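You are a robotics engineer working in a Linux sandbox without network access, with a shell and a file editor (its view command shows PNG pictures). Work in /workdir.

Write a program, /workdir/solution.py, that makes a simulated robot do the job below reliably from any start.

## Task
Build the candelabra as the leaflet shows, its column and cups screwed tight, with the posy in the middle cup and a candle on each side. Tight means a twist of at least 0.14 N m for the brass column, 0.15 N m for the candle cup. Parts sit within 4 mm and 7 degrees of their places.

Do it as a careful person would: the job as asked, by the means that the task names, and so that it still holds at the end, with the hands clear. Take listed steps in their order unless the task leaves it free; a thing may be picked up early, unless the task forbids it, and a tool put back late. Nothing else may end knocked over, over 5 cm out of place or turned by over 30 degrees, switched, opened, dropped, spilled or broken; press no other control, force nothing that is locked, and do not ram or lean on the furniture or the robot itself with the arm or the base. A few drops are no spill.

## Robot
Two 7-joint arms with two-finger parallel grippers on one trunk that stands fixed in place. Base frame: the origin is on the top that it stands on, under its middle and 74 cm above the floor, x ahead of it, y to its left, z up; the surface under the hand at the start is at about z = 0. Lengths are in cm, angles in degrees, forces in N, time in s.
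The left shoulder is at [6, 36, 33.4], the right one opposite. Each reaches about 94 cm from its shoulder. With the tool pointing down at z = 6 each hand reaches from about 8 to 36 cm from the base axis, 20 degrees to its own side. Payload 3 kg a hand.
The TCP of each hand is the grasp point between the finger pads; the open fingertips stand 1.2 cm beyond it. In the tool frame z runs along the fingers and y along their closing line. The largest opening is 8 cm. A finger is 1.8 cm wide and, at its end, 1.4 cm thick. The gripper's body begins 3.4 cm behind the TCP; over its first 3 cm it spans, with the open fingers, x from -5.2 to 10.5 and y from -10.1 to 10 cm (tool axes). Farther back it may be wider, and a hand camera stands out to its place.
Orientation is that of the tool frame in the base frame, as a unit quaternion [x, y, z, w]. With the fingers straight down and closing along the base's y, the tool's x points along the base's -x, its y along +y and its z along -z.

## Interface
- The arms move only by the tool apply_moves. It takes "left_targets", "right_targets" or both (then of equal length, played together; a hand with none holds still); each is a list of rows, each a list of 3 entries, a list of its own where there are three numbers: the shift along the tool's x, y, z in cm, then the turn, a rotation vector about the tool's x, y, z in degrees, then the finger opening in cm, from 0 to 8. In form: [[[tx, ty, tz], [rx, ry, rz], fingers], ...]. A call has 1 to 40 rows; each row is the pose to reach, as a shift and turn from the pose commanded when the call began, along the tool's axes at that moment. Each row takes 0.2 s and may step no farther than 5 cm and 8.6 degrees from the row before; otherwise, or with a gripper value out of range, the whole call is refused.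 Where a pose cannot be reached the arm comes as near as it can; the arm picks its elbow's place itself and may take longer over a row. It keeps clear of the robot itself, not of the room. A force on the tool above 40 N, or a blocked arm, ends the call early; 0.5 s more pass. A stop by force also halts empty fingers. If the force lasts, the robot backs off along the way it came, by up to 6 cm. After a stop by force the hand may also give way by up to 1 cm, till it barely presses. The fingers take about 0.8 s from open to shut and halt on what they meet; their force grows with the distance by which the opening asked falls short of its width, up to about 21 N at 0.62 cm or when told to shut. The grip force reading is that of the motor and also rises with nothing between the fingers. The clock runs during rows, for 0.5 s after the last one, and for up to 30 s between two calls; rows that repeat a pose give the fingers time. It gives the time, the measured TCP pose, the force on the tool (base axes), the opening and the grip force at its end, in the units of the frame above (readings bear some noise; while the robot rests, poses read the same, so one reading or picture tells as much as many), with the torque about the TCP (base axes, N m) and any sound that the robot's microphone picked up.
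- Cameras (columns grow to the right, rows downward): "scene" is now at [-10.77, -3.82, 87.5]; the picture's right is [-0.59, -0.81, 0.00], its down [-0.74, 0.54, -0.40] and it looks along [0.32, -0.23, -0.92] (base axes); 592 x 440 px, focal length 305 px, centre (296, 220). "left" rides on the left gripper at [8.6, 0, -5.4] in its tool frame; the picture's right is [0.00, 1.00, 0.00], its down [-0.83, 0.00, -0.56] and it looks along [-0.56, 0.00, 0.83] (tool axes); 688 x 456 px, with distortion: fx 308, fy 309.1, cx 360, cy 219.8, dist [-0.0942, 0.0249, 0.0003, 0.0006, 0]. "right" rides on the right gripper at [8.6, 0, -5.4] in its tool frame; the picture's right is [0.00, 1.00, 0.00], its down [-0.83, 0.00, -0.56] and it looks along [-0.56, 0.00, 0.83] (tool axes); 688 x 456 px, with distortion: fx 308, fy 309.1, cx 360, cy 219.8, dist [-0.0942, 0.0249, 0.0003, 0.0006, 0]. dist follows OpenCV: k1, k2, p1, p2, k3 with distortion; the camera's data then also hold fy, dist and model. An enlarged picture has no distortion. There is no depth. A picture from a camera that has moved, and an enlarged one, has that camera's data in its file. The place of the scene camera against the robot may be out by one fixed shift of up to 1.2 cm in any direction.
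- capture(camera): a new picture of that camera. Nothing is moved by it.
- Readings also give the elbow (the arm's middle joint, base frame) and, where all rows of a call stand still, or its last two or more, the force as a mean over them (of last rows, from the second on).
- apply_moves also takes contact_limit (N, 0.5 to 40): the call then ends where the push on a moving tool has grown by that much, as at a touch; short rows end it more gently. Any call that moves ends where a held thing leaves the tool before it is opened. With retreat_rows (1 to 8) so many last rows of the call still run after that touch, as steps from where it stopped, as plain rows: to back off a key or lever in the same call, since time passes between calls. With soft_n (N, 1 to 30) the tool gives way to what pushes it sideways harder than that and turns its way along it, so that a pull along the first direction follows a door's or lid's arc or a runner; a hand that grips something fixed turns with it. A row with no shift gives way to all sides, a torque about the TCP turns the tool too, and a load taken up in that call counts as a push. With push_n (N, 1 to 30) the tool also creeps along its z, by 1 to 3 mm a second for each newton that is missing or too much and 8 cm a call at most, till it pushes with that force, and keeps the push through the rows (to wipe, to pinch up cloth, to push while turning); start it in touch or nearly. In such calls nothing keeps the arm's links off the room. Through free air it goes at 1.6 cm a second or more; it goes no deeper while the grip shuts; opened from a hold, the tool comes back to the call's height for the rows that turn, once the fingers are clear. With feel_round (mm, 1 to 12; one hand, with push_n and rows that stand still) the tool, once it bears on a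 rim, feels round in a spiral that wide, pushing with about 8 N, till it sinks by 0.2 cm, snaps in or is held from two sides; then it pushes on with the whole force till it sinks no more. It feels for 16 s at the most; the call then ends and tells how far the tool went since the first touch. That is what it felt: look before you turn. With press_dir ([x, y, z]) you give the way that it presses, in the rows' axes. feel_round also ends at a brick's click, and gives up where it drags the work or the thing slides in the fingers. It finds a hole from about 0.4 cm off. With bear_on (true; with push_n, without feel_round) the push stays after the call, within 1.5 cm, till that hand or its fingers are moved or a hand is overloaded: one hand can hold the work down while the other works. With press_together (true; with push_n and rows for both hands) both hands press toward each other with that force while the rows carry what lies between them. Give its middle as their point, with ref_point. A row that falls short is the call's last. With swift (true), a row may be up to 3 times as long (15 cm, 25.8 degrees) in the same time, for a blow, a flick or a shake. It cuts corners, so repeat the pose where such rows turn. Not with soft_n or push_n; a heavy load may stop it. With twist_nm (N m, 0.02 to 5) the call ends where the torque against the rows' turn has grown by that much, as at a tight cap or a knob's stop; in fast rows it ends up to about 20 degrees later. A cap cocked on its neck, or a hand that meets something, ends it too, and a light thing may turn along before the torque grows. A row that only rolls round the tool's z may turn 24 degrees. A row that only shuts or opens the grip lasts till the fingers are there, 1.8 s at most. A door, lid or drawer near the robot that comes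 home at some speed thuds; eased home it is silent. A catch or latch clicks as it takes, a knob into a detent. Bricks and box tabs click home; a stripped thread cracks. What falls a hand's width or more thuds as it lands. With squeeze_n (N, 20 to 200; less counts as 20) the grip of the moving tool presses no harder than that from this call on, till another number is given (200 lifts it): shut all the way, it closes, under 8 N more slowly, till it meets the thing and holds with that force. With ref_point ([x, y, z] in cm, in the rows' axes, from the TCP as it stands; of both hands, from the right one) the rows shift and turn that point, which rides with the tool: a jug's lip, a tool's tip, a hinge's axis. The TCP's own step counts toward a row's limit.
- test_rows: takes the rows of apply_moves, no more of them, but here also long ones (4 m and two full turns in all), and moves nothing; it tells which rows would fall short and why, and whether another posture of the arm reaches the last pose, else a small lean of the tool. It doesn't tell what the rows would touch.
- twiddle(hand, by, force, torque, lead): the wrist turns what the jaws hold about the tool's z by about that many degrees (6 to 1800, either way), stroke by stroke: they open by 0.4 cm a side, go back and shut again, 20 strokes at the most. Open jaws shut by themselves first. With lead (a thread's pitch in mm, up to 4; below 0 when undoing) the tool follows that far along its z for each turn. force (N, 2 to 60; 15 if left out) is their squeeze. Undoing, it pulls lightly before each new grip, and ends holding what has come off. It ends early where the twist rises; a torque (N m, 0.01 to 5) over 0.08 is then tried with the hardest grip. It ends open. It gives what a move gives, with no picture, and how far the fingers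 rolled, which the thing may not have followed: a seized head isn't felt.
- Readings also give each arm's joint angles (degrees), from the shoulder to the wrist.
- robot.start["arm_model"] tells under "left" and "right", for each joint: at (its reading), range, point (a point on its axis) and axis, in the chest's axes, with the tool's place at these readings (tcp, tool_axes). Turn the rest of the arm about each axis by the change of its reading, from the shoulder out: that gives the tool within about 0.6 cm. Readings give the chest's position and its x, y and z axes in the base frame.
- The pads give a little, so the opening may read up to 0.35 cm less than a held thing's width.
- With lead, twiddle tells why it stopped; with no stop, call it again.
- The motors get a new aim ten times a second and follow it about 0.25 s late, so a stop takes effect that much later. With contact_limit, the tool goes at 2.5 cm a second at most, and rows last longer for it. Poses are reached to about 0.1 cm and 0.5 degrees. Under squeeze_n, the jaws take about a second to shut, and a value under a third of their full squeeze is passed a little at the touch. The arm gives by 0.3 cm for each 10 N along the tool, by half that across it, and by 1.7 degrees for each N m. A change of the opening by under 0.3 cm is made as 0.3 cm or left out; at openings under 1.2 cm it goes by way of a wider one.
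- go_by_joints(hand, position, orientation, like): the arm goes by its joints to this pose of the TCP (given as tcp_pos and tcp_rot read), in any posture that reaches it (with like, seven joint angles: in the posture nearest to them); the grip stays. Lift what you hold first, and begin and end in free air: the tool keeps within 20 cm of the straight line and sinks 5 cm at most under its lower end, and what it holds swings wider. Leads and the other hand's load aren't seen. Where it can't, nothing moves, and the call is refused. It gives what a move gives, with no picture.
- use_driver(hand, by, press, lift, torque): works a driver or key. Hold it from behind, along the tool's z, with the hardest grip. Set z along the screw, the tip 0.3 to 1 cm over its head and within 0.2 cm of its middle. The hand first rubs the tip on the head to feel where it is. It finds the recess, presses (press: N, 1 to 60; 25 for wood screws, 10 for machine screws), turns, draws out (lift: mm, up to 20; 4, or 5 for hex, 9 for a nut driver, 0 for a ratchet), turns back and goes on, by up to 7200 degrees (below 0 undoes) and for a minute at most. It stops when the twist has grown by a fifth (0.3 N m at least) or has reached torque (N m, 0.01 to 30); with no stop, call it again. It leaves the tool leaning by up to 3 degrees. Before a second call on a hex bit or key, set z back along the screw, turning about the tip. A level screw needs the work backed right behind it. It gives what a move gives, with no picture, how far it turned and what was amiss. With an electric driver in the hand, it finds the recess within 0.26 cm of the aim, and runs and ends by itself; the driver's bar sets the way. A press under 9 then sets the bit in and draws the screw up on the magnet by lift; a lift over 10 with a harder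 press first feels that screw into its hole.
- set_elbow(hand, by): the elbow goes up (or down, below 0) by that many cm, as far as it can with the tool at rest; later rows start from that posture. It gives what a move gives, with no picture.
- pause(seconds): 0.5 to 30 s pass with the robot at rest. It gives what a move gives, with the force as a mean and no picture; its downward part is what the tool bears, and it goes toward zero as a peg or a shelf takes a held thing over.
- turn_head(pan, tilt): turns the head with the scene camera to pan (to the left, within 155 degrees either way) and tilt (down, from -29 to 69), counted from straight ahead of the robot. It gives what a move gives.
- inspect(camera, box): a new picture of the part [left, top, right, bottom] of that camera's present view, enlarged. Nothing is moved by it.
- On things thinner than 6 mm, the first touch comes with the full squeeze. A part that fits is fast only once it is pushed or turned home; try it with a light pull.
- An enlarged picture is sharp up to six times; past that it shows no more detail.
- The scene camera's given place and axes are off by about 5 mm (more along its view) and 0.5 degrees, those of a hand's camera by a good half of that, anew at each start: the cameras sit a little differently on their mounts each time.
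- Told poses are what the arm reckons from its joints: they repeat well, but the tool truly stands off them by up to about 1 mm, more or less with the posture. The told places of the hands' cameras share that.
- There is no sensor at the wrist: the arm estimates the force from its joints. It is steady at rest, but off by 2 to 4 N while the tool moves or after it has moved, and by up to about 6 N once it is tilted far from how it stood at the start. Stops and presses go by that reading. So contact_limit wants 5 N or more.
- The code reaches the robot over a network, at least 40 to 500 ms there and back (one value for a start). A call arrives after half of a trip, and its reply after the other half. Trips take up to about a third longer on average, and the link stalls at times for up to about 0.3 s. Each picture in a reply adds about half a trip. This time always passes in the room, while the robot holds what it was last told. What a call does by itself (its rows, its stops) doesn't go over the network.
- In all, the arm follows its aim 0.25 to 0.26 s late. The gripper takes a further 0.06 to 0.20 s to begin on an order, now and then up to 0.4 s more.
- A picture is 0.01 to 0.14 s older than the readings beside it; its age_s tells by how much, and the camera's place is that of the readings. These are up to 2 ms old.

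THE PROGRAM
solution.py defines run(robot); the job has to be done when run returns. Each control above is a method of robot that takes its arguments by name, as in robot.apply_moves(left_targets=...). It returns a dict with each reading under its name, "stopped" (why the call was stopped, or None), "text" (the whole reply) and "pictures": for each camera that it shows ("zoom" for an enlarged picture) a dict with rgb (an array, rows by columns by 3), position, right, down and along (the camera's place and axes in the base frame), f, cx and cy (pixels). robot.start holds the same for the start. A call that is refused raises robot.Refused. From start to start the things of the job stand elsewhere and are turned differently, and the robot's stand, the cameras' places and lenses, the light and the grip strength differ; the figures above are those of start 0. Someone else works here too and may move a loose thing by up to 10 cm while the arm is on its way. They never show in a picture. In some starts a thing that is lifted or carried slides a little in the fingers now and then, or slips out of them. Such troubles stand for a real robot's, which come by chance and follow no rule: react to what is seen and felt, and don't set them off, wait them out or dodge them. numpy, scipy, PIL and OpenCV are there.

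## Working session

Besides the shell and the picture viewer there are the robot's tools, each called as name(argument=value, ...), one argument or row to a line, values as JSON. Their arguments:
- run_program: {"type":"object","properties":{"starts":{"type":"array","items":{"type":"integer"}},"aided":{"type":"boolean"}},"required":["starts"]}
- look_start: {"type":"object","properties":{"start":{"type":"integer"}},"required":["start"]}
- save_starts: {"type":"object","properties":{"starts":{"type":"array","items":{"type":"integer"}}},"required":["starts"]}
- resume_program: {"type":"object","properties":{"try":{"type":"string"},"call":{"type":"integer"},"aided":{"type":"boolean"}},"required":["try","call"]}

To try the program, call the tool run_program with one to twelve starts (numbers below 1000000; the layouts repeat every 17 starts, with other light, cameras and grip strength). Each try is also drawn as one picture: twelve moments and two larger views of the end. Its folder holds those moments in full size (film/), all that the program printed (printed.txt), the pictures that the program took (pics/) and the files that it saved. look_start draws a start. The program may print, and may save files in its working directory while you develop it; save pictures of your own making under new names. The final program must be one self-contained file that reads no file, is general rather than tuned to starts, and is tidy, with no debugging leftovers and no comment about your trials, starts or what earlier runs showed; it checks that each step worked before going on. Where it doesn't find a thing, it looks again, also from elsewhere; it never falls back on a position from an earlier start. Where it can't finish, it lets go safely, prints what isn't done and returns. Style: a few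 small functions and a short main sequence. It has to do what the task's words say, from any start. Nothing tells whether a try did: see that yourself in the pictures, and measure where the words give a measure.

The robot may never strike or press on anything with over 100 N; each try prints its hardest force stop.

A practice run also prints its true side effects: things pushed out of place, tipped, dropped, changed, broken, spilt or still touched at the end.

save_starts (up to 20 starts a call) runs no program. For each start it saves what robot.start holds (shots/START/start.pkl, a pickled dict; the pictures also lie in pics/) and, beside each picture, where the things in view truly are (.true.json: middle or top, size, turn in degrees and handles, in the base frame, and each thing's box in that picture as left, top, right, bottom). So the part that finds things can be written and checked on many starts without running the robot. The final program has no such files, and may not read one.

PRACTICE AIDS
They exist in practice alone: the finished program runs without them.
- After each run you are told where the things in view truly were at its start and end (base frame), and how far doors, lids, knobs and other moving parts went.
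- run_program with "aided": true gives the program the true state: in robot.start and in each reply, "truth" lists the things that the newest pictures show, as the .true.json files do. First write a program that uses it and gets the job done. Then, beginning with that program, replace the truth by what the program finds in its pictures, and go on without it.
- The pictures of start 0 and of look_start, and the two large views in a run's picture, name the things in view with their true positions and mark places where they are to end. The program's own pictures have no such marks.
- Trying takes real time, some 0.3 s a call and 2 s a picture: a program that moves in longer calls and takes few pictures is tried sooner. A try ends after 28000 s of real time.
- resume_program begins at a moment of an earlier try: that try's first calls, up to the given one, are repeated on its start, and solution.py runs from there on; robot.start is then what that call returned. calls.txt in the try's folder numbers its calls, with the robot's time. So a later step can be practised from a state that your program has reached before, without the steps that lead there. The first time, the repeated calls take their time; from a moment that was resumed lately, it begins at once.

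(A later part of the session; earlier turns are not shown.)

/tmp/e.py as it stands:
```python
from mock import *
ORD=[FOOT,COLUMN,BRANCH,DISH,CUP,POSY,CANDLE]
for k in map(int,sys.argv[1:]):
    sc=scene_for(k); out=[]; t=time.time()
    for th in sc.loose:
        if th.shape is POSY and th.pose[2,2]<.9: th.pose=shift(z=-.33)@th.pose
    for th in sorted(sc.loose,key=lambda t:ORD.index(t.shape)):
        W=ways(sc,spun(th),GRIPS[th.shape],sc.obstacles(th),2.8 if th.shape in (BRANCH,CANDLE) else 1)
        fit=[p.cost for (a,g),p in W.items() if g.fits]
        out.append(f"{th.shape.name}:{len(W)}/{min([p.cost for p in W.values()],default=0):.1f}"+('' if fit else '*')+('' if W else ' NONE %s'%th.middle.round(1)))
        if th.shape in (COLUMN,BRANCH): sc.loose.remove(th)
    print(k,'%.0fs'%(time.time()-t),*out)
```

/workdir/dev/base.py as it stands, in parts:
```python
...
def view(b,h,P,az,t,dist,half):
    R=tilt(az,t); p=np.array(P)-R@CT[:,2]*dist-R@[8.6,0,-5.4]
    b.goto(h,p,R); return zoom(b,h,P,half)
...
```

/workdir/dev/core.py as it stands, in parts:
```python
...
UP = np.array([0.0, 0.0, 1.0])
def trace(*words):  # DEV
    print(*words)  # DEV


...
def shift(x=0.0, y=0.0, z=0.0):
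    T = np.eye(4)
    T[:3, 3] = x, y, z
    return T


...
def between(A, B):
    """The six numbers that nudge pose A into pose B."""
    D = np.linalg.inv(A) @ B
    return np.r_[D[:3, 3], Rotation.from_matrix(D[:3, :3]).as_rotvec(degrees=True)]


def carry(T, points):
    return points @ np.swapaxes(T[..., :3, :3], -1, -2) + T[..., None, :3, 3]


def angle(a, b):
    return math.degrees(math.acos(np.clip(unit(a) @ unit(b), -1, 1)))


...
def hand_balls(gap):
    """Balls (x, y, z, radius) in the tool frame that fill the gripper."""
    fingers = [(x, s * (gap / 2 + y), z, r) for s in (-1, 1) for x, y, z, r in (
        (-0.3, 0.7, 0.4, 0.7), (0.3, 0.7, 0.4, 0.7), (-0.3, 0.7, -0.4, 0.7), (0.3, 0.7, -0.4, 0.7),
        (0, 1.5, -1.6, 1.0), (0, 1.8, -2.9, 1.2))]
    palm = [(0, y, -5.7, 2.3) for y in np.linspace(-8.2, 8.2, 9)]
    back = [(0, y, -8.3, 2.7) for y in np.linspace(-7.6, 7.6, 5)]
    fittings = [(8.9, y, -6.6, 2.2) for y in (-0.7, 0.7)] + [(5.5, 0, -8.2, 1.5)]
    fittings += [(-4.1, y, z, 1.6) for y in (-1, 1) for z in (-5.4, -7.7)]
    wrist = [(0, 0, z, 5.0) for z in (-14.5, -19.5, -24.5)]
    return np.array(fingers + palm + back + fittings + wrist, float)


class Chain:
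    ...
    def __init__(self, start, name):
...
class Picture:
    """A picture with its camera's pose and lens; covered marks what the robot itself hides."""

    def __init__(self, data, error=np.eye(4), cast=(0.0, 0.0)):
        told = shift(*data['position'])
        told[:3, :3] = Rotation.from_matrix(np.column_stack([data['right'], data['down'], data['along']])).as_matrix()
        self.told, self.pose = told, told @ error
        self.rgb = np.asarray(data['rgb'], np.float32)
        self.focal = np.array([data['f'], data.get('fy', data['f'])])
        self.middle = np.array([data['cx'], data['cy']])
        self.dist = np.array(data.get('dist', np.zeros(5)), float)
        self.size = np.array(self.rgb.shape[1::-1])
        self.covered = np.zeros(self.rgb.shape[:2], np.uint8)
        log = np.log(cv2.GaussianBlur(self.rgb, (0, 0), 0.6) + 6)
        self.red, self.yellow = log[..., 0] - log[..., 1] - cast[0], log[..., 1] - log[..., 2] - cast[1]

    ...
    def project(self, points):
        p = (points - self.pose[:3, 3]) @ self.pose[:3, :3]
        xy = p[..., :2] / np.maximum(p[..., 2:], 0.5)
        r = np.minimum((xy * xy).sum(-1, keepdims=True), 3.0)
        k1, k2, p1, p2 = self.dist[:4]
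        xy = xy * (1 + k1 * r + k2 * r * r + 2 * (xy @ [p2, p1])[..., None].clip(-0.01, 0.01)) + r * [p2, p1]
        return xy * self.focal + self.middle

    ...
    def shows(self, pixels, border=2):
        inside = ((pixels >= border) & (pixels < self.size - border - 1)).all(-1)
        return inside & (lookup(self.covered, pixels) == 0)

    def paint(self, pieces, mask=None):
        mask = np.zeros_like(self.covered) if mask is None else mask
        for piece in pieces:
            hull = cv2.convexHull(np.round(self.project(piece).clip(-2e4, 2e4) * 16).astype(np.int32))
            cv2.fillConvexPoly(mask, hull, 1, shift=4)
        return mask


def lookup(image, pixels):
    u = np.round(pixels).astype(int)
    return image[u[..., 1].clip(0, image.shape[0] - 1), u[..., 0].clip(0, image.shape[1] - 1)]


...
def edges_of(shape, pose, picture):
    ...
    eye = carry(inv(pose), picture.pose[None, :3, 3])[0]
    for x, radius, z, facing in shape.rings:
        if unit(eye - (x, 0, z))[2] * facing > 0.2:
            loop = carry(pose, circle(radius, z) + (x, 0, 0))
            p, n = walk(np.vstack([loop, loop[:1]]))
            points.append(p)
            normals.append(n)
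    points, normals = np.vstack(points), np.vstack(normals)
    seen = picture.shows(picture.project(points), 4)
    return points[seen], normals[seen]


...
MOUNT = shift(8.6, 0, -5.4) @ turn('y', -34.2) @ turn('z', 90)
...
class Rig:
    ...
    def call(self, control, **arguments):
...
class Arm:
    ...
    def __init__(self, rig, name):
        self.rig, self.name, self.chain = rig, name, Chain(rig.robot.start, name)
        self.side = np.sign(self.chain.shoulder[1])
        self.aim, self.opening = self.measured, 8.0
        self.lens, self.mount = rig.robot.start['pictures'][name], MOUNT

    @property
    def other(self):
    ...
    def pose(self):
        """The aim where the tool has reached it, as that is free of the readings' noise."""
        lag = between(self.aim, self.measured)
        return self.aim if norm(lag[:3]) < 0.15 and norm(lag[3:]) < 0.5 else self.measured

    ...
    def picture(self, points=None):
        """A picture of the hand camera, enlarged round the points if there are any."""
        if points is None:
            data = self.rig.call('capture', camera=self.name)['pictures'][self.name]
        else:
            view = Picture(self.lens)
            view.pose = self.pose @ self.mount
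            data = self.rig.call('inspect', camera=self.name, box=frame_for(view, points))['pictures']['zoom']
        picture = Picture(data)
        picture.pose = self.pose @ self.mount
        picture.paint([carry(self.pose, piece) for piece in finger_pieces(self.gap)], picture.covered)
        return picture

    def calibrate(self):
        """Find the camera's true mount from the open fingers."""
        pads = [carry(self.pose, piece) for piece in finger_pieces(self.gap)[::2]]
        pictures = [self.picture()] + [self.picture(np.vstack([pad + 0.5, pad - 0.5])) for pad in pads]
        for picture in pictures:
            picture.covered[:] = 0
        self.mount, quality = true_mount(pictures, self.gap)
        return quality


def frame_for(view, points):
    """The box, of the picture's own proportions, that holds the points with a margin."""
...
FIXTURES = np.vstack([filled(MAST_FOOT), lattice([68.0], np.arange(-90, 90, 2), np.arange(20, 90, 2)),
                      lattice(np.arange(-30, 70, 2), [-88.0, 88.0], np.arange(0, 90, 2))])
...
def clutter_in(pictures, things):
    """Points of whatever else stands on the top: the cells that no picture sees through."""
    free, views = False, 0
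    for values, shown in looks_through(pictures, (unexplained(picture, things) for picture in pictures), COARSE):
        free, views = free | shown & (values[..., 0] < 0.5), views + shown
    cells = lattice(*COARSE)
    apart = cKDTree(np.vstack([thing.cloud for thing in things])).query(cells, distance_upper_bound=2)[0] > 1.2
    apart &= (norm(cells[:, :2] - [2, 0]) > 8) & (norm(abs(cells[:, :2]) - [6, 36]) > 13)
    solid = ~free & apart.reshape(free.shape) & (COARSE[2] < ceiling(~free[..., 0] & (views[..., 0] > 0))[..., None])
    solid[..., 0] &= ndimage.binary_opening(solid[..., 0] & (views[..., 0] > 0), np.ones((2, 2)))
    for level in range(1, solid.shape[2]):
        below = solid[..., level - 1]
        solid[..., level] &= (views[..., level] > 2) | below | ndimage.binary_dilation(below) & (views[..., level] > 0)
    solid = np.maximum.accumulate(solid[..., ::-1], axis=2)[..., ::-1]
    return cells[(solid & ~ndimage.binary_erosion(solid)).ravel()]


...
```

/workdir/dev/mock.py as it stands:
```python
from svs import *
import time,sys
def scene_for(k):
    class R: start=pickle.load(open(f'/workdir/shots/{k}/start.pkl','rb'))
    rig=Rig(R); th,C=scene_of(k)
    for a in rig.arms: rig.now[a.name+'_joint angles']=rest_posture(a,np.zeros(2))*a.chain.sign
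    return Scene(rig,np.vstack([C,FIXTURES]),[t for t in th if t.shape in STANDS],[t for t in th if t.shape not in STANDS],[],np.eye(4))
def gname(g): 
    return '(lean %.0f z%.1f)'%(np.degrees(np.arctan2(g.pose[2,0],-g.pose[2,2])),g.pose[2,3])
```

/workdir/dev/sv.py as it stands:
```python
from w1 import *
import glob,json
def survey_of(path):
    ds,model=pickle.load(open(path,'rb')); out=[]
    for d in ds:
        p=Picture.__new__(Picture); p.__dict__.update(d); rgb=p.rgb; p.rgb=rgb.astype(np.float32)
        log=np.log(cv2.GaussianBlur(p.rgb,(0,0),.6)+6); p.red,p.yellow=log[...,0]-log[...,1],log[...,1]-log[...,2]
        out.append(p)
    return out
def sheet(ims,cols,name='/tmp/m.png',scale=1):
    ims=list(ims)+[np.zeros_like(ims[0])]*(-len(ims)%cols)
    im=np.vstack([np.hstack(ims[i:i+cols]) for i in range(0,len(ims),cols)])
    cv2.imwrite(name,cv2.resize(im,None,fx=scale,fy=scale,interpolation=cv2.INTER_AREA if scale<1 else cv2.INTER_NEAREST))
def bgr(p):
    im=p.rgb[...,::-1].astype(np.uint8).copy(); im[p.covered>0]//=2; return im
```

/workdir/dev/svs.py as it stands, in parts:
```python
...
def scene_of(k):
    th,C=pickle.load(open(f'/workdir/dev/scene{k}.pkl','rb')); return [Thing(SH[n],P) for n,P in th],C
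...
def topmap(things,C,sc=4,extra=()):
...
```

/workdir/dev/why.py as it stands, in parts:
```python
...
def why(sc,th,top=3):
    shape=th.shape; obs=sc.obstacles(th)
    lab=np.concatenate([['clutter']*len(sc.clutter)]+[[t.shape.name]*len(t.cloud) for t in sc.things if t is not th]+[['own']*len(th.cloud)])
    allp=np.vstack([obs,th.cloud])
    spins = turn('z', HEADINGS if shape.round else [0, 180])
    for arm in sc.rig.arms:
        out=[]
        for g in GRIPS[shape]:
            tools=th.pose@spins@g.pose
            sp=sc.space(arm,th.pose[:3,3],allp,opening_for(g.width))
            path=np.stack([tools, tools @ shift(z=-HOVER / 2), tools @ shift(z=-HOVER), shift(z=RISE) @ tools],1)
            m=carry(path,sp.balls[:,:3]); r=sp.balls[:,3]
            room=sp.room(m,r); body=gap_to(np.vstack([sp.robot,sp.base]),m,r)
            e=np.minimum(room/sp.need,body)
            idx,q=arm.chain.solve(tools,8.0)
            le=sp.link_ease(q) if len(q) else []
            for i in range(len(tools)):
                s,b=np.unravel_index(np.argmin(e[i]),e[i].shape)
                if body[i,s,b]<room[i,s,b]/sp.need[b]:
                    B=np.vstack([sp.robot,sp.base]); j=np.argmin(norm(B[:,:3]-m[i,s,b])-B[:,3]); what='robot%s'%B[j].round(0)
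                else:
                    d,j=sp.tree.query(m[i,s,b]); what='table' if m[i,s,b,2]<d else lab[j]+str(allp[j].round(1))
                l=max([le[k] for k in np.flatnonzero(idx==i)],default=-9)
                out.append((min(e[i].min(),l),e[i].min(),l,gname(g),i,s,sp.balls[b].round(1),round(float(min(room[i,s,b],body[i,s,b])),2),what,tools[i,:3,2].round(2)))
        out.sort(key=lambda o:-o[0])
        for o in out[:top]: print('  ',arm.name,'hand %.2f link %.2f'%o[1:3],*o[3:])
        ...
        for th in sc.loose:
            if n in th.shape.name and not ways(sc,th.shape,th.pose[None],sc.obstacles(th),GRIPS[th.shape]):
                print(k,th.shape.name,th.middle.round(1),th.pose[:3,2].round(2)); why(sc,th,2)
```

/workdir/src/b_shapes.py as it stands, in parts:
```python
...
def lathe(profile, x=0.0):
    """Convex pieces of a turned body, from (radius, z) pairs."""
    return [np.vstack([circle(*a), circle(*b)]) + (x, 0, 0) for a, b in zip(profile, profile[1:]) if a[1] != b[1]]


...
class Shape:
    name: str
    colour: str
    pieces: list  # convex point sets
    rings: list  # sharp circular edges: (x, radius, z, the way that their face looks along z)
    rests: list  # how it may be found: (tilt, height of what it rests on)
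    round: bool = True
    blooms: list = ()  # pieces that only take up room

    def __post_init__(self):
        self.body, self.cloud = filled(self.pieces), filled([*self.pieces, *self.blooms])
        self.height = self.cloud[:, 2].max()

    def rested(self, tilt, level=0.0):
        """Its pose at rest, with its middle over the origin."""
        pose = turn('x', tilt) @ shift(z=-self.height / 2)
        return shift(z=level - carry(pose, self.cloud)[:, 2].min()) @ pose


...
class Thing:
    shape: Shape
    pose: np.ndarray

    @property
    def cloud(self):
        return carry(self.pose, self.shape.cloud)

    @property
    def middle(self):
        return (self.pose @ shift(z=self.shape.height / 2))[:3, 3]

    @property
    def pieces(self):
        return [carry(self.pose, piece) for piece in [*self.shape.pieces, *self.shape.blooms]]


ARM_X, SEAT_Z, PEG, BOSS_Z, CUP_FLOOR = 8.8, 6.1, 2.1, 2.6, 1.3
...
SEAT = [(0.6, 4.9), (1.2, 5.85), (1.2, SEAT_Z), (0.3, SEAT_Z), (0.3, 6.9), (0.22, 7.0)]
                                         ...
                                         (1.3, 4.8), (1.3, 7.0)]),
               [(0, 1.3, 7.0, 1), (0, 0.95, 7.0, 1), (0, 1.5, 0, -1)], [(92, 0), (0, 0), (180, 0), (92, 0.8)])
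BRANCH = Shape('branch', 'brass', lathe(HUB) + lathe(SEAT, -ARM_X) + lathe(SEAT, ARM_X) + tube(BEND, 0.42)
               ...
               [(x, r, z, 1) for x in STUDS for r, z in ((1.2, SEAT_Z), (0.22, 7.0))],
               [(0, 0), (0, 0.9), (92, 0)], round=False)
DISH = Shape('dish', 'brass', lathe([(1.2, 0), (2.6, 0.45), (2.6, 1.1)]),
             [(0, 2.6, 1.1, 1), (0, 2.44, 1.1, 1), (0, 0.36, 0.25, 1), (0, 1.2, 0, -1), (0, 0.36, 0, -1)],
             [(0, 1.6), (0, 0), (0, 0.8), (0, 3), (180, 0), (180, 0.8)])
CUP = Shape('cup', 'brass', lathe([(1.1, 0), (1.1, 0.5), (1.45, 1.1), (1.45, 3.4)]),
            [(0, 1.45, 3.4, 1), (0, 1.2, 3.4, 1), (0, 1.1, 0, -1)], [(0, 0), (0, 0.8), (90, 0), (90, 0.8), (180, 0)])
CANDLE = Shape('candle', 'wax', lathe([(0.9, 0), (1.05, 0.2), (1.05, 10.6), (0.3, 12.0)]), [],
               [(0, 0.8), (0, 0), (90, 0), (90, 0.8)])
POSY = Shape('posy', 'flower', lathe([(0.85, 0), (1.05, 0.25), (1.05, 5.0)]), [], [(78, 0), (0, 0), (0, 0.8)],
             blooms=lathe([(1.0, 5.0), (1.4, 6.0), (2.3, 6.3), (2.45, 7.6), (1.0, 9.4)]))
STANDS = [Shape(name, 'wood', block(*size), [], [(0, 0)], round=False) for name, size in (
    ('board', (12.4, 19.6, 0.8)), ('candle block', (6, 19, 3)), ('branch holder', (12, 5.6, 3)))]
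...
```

```bash
cd /workdir && sed -i "s/spins = turn.*$/rise=2.8 if shape in (BRANCH,CANDLE) else 1/; s/tools=th.pose@spins@g.pose/tools=spun(th)@g.pose/; s/shift(z=RISE)/shift(z=rise)/; s/ways(sc,th.shape,th.pose\[None\],sc.obstacles(th),GRIPS\[th.shape\])/ways(sc,spun(th),GRIPS[th.shape],sc.obstacles(th),1)/; s/allp=np.vstack(\[obs,th.cloud\])/allp=obs/" dev/why.py && sed -i "s/    th,C=pickle.load(open(f'\/workdir\/dev\/scene{k}.pkl','rb')); return.*/    th,C=pickle.load(open(f'\/workdir\/dev\/scene{k}.pkl','rb')); return [Thing(SH[n],shift(z=POSY.rested(78)[2,3]-P[2,3])@P if n=='posy' and P[2,2]<.9 else P) for n,P in th],C/" dev/svs.py && sed -i '/shift(z=-.33)/d; /for th in sc.loose:$/d' /tmp/e.py && ./py dev/why.py 3:posy 4:posy 6:posy 7:posy 10:posy 15:posy 7:col 9:col 14:col 11:dish 16:dish | cut -c1-170; cat > /tmp/a.py <<'EOF'
from mock import *
ims=[]
for k in (11,16,14,6):
    th,C=scene_of(k); ims.append(topmap(th,C,8)[120:600,160:760])
sheet(ims,2)
EOF
./py /tmp/a.py
```

```text
3 posy [  4.  -19.7   1.9] [-0.98  0.01  0.21]
   left hand -1.45 link 7.47 (lean 125 z2.7) 19 0 [ 0.  -8.2 -5.7  2.3] -1.45 robot[  6. -36.   7.  10.] [-0.73 -0.2  -0.65]
   left hand -1.53 link 6.13 (lean -75 z4.0) 8 2 [  0.    0.  -24.5   5. ] -1.53 robot[-0.  0. 29.  2.] [ 0.07 -0.48 -0.87]
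   right hand -0.55 link 8.24 (lean 125 z2.7) 19 0 [ 0.  -8.2 -5.7  2.3] -0.55 robot[  6. -36.   7.   9.] [-0.73 -0.2  -0.65]
   right hand -0.70 link 4.68 (lean 110 z2.8) 19 0 [ 0.  -8.2 -5.7  2.3] -0.7 robot[  6. -36.   7.   9.] [-0.53 -0.24 -0.82]
4 posy [  7.3 -50.3   1.9] [ 0.85 -0.48  0.21]
   left hand -5.82 link -4.49 (lean 65 z3.2) 15 0 [ 0.3 -2.3  0.4  0.7] -0.7 table [-0.56 -0.42 -0.71]
   left hand -6.30 link -4.89 (lean 75 z4.0) 15 2 [-4.1 -1.  -7.7  1.6] -6.3 robot[  6. -36.  12.  10.] [-0.43 -0.54 -0.72]
   right hand -0.74 link 9.88 (lean -50 z3.3) 7 3 [ 0.   8.2 -5.7  2.3] -0.74 robot[  6. -36.  12.   9.] [-0.32  0.4  -0.86]
   right hand -0.74 link 9.66 (lean 50 z3.3) 19 3 [ 0.  -8.2 -5.7  2.3] -0.74 robot[  6. -36.  12.   9.] [-0.32  0.4  -0.86]
6 posy [ 18.3 -12.2   1.9] [-0.75  0.63  0.21]
   left hand -1.41 link 11.29 (lean -75 z4.0) 8 0 [-0.3 -2.3  0.4  0.7] -0.17 table [-0.25 -0.42 -0.87]
   left hand -1.41 link 11.52 (lean 75 z4.0) 20 0 [0.3 2.3 0.4 0.7] -0.17 table [-0.25 -0.42 -0.87]
   right hand -1.41 link 12.12 (lean -75 z4.0) 8 0 [-0.3 -2.3  0.4  0.7] -0.17 table [-0.25 -0.42 -0.87]
   right hand -1.41 link 9.53 (lean 75 z4.0) 20 0 [0.3 2.3 0.4 0.7] -0.17 table [-0.25 -0.42 -0.87]
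7 posy [  5.8 -13.1   4.7] [0. 0. 1.]
   left hand 0.71 link 5.48 (lean 62 z4.0) 1 0 [ 0.  -8.2 -5.7  2.3] 0.31 clutter[-0.7 -4.3  5.5] [ 0.85  0.23 -0.47]
   left hand -0.45 link 6.29 (lean 75 z4.0) 1 0 [-4.1 -1.  -5.4  1.6] -0.19 table [ 0.93  0.25 -0.26]
   right hand 0.71 link 5.52 (lean 62 z4.0) 1 0 [ 0.  -8.2 -5.7  2.3] 0.31 clutter[-0.7 -4.3  5.5] [ 0.85  0.23 -0.47]
   right hand -0.45 link 6.63 (lean 75 z4.0) 1 0 [-4.1 -1.  -5.4  1.6] -0.19 table [ 0.93  0.25 -0.26]
10 posy [8.9 4.8 1.9] [ 0.96 -0.17  0.21]
   left hand -1.32 link 9.95 (lean 50 z3.3) 18 3 [ 0.   6.1 -5.7  2.3] -0.58 clutter[ 7.5 -1.5  8.7] [-0.46  0.08 -0.88]
   left hand -1.32 link 9.98 (lean -50 z3.3) 6 3 [ 0.  -6.1 -5.7  2.3] -0.58 clutter[ 7.5 -1.5  8.7] [-0.46  0.08 -0.88]
   right hand -1.32 link 9.96 (lean 50 z3.3) 18 3 [ 0.   6.1 -5.7  2.3] -0.58 clutter[ 7.5 -1.5  8.7] [-0.46  0.08 -0.88]
   right hand -1.32 link 9.84 (lean -50 z3.3) 6 3 [ 0.  -6.1 -5.7  2.3] -0.58 clutter[ 7.5 -1.5  8.7] [-0.46  0.08 -0.88]
15 posy [  7.9 -21.5   1.9] [-0.34  0.92  0.21]
   left hand 0.61 link 7.06 (lean 50 z3.3) 18 0 [-4.1 -1.  -5.4  1.6] 0.61 robot[  6. -36.   7.  10.] [ 0.16 -0.44 -0.88]
   left hand 0.15 link 4.37 (lean 65 z3.2) 19 0 [-4.1 -1.  -5.4  1.6] 0.15 robot[  6. -36.   7.  10.] [-0.14 -0.3  -0.94]
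   right hand 0.91 link 1.26 (lean 62 z4.0) 18 0 [-4.1 -1.  -5.4  1.6] 0.91 robot[  6. -36.   7.   9.] [ 0.1  -0.26 -0.96]
   right hand 0.78 link 2.84 (lean 50 z3.3) 17 0 [-4.1 -1.  -5.4  1.6] 0.78 robot[  6. -36.   7.   9.] [ 0.35 -0.38 -0.86]
7 column [11.3 -2.5  1.4] [ 0.33 -0.94 -0.03]
   left hand 0.26 link 9.86 (lean 0 z3.5) 9 0 [ 0.  -8.2 -5.7  2.3] 0.11 candle[ 16.8 -10.9   5.6] [-0.68 -0.21 -0.71]
   left hand -1.19 link 8.48 (lean -90 z5.9) 6 3 [ 8.9 -0.7 -6.6  2.2] -0.58 clutter[7.5 2.  9.4] [-0.01  0.03 -1.  ]
   right hand 0.26 link 8.35 (lean 0 z3.5) 9 0 [ 0.  -8.2 -5.7  2.3] 0.11 candle[ 16.8 -10.9   5.6] [-0.68 -0.21 -0.71]
   right hand -1.19 link 4.86 (lean -90 z5.9) 6 3 [ 8.9 -0.7 -6.6  2.2] -0.58 clutter[7.5 2.  9.4] [-0.01  0.03 -1.  ]
9 column [7.7 0.4 1.4] [ 0.17 -0.99 -0.03]
   left hand -0.34 link 2.92 (lean -42 z6.3) 6 0 [ 8.9 -0.7 -6.6  2.2] -0.17 clutter[ 7.1 -1.9 10.7] [-0.13  0.76 -0.64]
   left hand -0.37 link 8.93 (lean 0 z3.5) 9 0 [ 8.9 -0.7 -6.6  2.2] -0.18 clutter[ 6.8 -0.9 10.7] [-0.7  -0.09 -0.71]
   right hand -0.34 link 3.71 (lean -42 z6.3) 6 0 [ 8.9 -0.7 -6.6  2.2] -0.17 clutter[ 7.1 -1.9 10.7] [-0.13  0.76 -0.64]
   right hand -0.37 link 6.93 (lean 0 z3.5) 9 0 [ 8.9 -0.7 -6.6  2.2] -0.18 clutter[ 6.8 -0.9 10.7] [-0.7  -0.09 -0.71]
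14 column [ 1.5 23.2  1.4] [-0.87  0.5  -0.03]
   left hand 0.02 link 7.20 (lean 0 z3.5) 9 0 [ 0.3 -4.7  0.4  0.7] 0.02 robot[-2. 33.  2.  7.] [ 0.37  0.6  -0.71]
   left hand -1.84 link 3.45 (lean 0 z3.5) 10 0 [ 8.9 -0.7 -6.6  2.2] -1.84 robot[ 6. 36. 12.  9.] [ 0.27  0.42 -0.87]
   right hand -0.88 link 8.30 (lean 0 z3.5) 9 0 [ 0.3 -4.7  0.4  0.7] -0.88 robot[-2. 33.  2.  8.] [ 0.37  0.6  -0.71]
   right hand -1.94 link 5.87 (lean 0 z3.5) 8 0 [-4.1 -1.  -5.4  1.6] -0.81 table [ 0.44  0.74 -0.5 ]
11 dish [21.6 37.   2.2] [0. 0. 1.]
   left hand 0.81 link 7.47 (lean 35 z1.4) 8 0 [ 0.  -8.2 -5.7  2.3] 0.81 robot[ 6. 36.  7.  9.] [-0.29  0.5  -0.82]
   left hand 0.03 link 9.90 (lean 25 z1.4) 8 0 [ 0.  -8.2 -5.7  2.3] 0.03 robot[ 6. 36.  7.  9.] [-0.21  0.37 -0.91]
   right hand -0.09 link 7.07 (lean 35 z1.4) 8 0 [ 0.  -8.2 -5.7  2.3] -0.09 robot[ 6. 36.  7. 10.] [-0.29  0.5  -0.82]
   right hand -0.61 link 5.24 (lean 45 z1.3) 8 0 [-4.1 -1.  -7.7  1.6] -0.34 cup[24.9 29.1  4.2] [-0.35  0.61 -0.71]
16 dish [24.5 36.5  2.2] [0. 0. 1.]
   left hand 1.75 link 10.12 (lean 0 z1.5) 15 3 [ 8.9  0.7 -6.6  2.2] 1.75 robot[ 6. 36. 12.  9.] [-0.  0. -1.]
   left hand 1.74 link 10.29 (lean 0 z1.0) 15 1 [ 8.9  0.7 -6.6  2.2] 1.74 robot[ 6. 36. 12.  9.] [-0.  0. -1.]
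   right hand 0.85 link 1.84 (lean 0 z1.5) 15 3 [ 8.9  0.7 -6.6  2.2] 0.85 robot[ 6. 36. 12. 10.] [-0.  0. -1.]
   right hand 0.84 link 2.06 (lean 0 z1.0) 15 1 [ 8.9  0.7 -6.6  2.2] 0.84 robot[ 6. 36. 12. 10.] [-0.  0. -1.]
```

View /tmp/m.png

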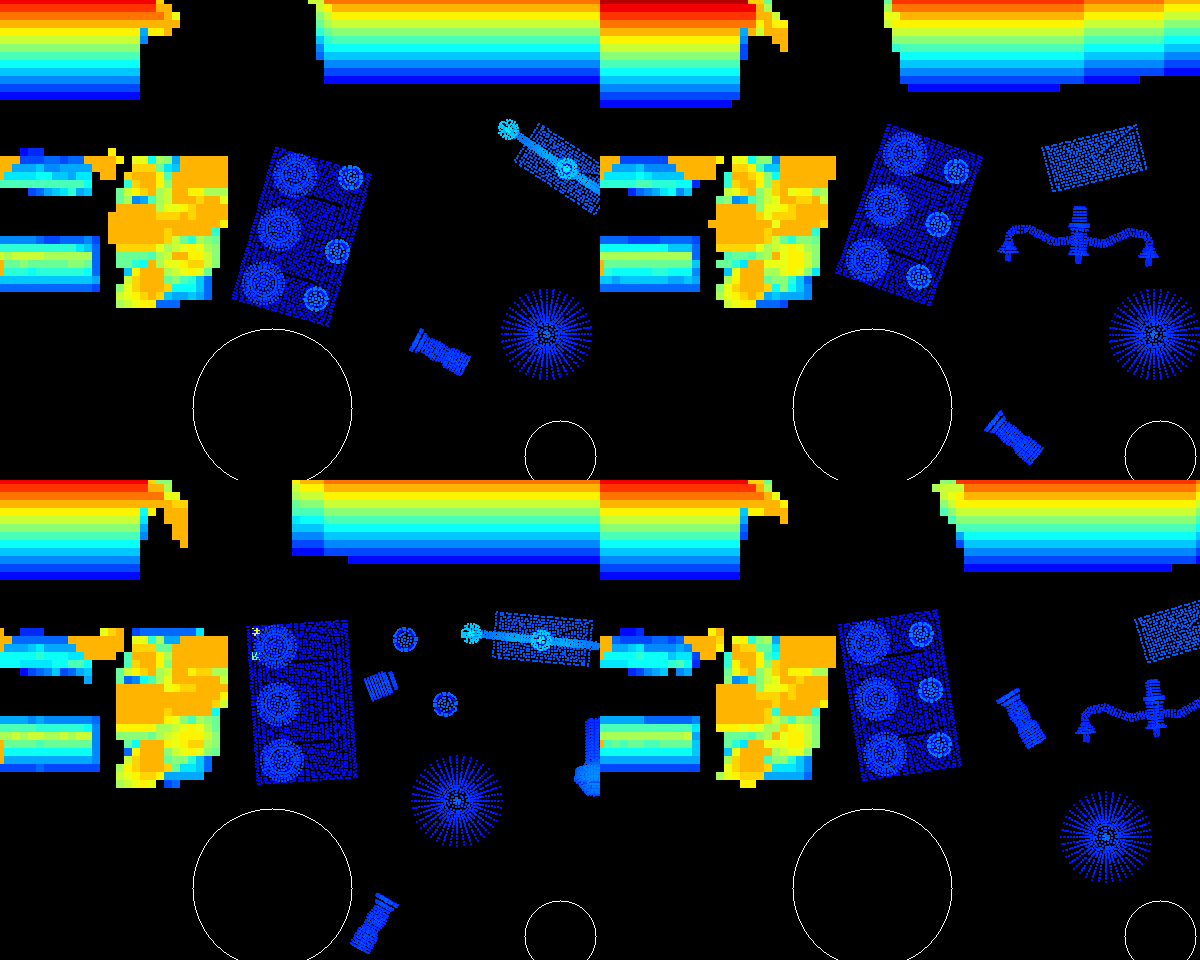

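```bash
cd /workdir
python3 - <<'EOF'
def sub(f,a,b):
    s=open(f).read(); assert a in s,(f,a); open(f,'w').write(s.replace(a,b))
sub('src/c_arm.py','''        (0, 1.5, -1.6, 1.0), (0, 1.8, -2.9, 1.2))]
''','''        (0, 1.5, -1.6, 1.0), (0, 1.8, -2.9, 1.2))]
    fingers += [(x, s * (gap / 2 + y), 0.9, 0.15) for s in (-1, 1) for x in (-0.75, 0.75) for y in (0.15, 1.1)]
''')
sub('src/b_shapes.py','''    round: bool = True
''','''    lying: float = None  # its tilt when it is laid down
    round: bool = True
''')
sub('src/b_shapes.py',"[(92, 0), (0, 0), (180, 0), (92, 0.8)])","[(92, 0), (0, 0), (180, 0), (92, 0.8)], 92)")
sub('src/b_shapes.py',"(92, 0)], round=False)","(92, 0)], 92, round=False)")
sub('src/b_shapes.py',"(180, 0), (180, 0.8)])","(180, 0), (180, 0.8)], 80)")
sub('src/b_shapes.py',"(90, 0.8), (180, 0)])","(90, 0.8), (180, 0)], 90)")
sub('src/b_shapes.py',"(90, 0), (90, 0.8)])","(90, 0), (90, 0.8)], 90)")
sub('src/b_shapes.py',"(0, 0), (0, 0.8)],\n             blooms","(0, 0), (0, 0.8)], 78,\n             blooms")
sub('src/b_shapes.py',"STANDS = [","SEAT_TOP = Shape('seat', 'brass', lathe(SEAT), [(0, 1.2, SEAT_Z, 1), (0, 0.22, 7.0, 1)], [])\nSTANDS = [")
sub('src/b_shapes.py','''    @property
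    def pieces(self):''','''    @property
    def tilt(self):
        return angle(self.pose[:3, 2], UP)

    @property
    def pieces(self):''')
sub('src/d_see.py','''    seen = picture.shows(picture.project(points), 4)
''','''    u, blooms = picture.project(points), picture.paint([carry(pose, piece * [1.2, 1.2, 1]) for piece in shape.blooms])
    seen = picture.shows(u, 4) & (lookup(blooms, u) == 0)
''')
sub('src/d_see.py','''    def __init__(self, data, error=np.eye(4), cast=(0.0, 0.0)):
        told = shift(*data['position'])
        told[:3, :3] = Rotation.from_matrix(np.column_stack([data['right'], data['down'], data['along']])).as_matrix()
        self.told, self.pose = told, told @ error
        self.rgb = np.asarray(data['rgb'], np.float32)
''','''    def __init__(self, data, pose, cast=(0.0, 0.0)):
        self.pose, self.rgb = pose, np.asarray(data['rgb'], np.float32)
''')
sub('src/e_move.py','''        self.aim, self.opening = self.measured, 8.0
        self.lens, self.mount = rig.robot.start['pictures'][name], MOUNT
''','''        self.aim, self.opening = self.measured, 8.0
        self.load = None  # the Thing in the fingers, posed in the tool frame
        self.lens, self.mount, self.cast = rig.robot.start['pictures'][name], MOUNT, (0.0, 0.0)
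''')
sub('src/e_move.py','''            view = Picture(self.lens)
            view.pose = self.pose @ self.mount
            data = self.rig.call('inspect', camera=self.name, box=frame_for(view, points))['pictures']['zoom']
        picture = Picture(data)
        picture.pose = self.pose @ self.mount
''','''            box = frame_for(Picture(self.lens, self.pose @ self.mount), points)
            data = self.rig.call('inspect', camera=self.name, box=box)['pictures']['zoom']
        picture = Picture(data, self.pose @ self.mount, self.cast)
''')
sub('src/e_move.py','''        """Find the camera's true mount from the open fingers."""''','''        """Find the camera's true mount and its colour cast from the open, grey fingers."""''')
sub('src/e_move.py','''        return quality
''','''        trace(self.name, 'mount', between(MOUNT, self.mount).round(2), round(quality, 2))
        grey = np.vstack([np.linspace((0.9, s * 5.25, -0.8), (0.9, s * 5.9, -3), 20) for s in (-1, 1)])
        self.cast = [np.median(lookup(tint, pictures[0].project(grey))) for tint in (pictures[0].red, pictures[0].yellow)]
''')
sub('src/h_find.py','''    solid = np.maximum.accumulate(solid[..., ::-1], axis=2)[..., ::-1]
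''','''    lumps = ndimage.label(solid)[0]
    solid &= np.bincount(lumps.ravel())[lumps] > 8
    solid = np.maximum.accumulate(solid[..., ::-1], axis=2)[..., ::-1]
''')
EOF
grep -n "told" src/*.py dev/*.py | grep -v core.py | head
```

```text
(no output)
```

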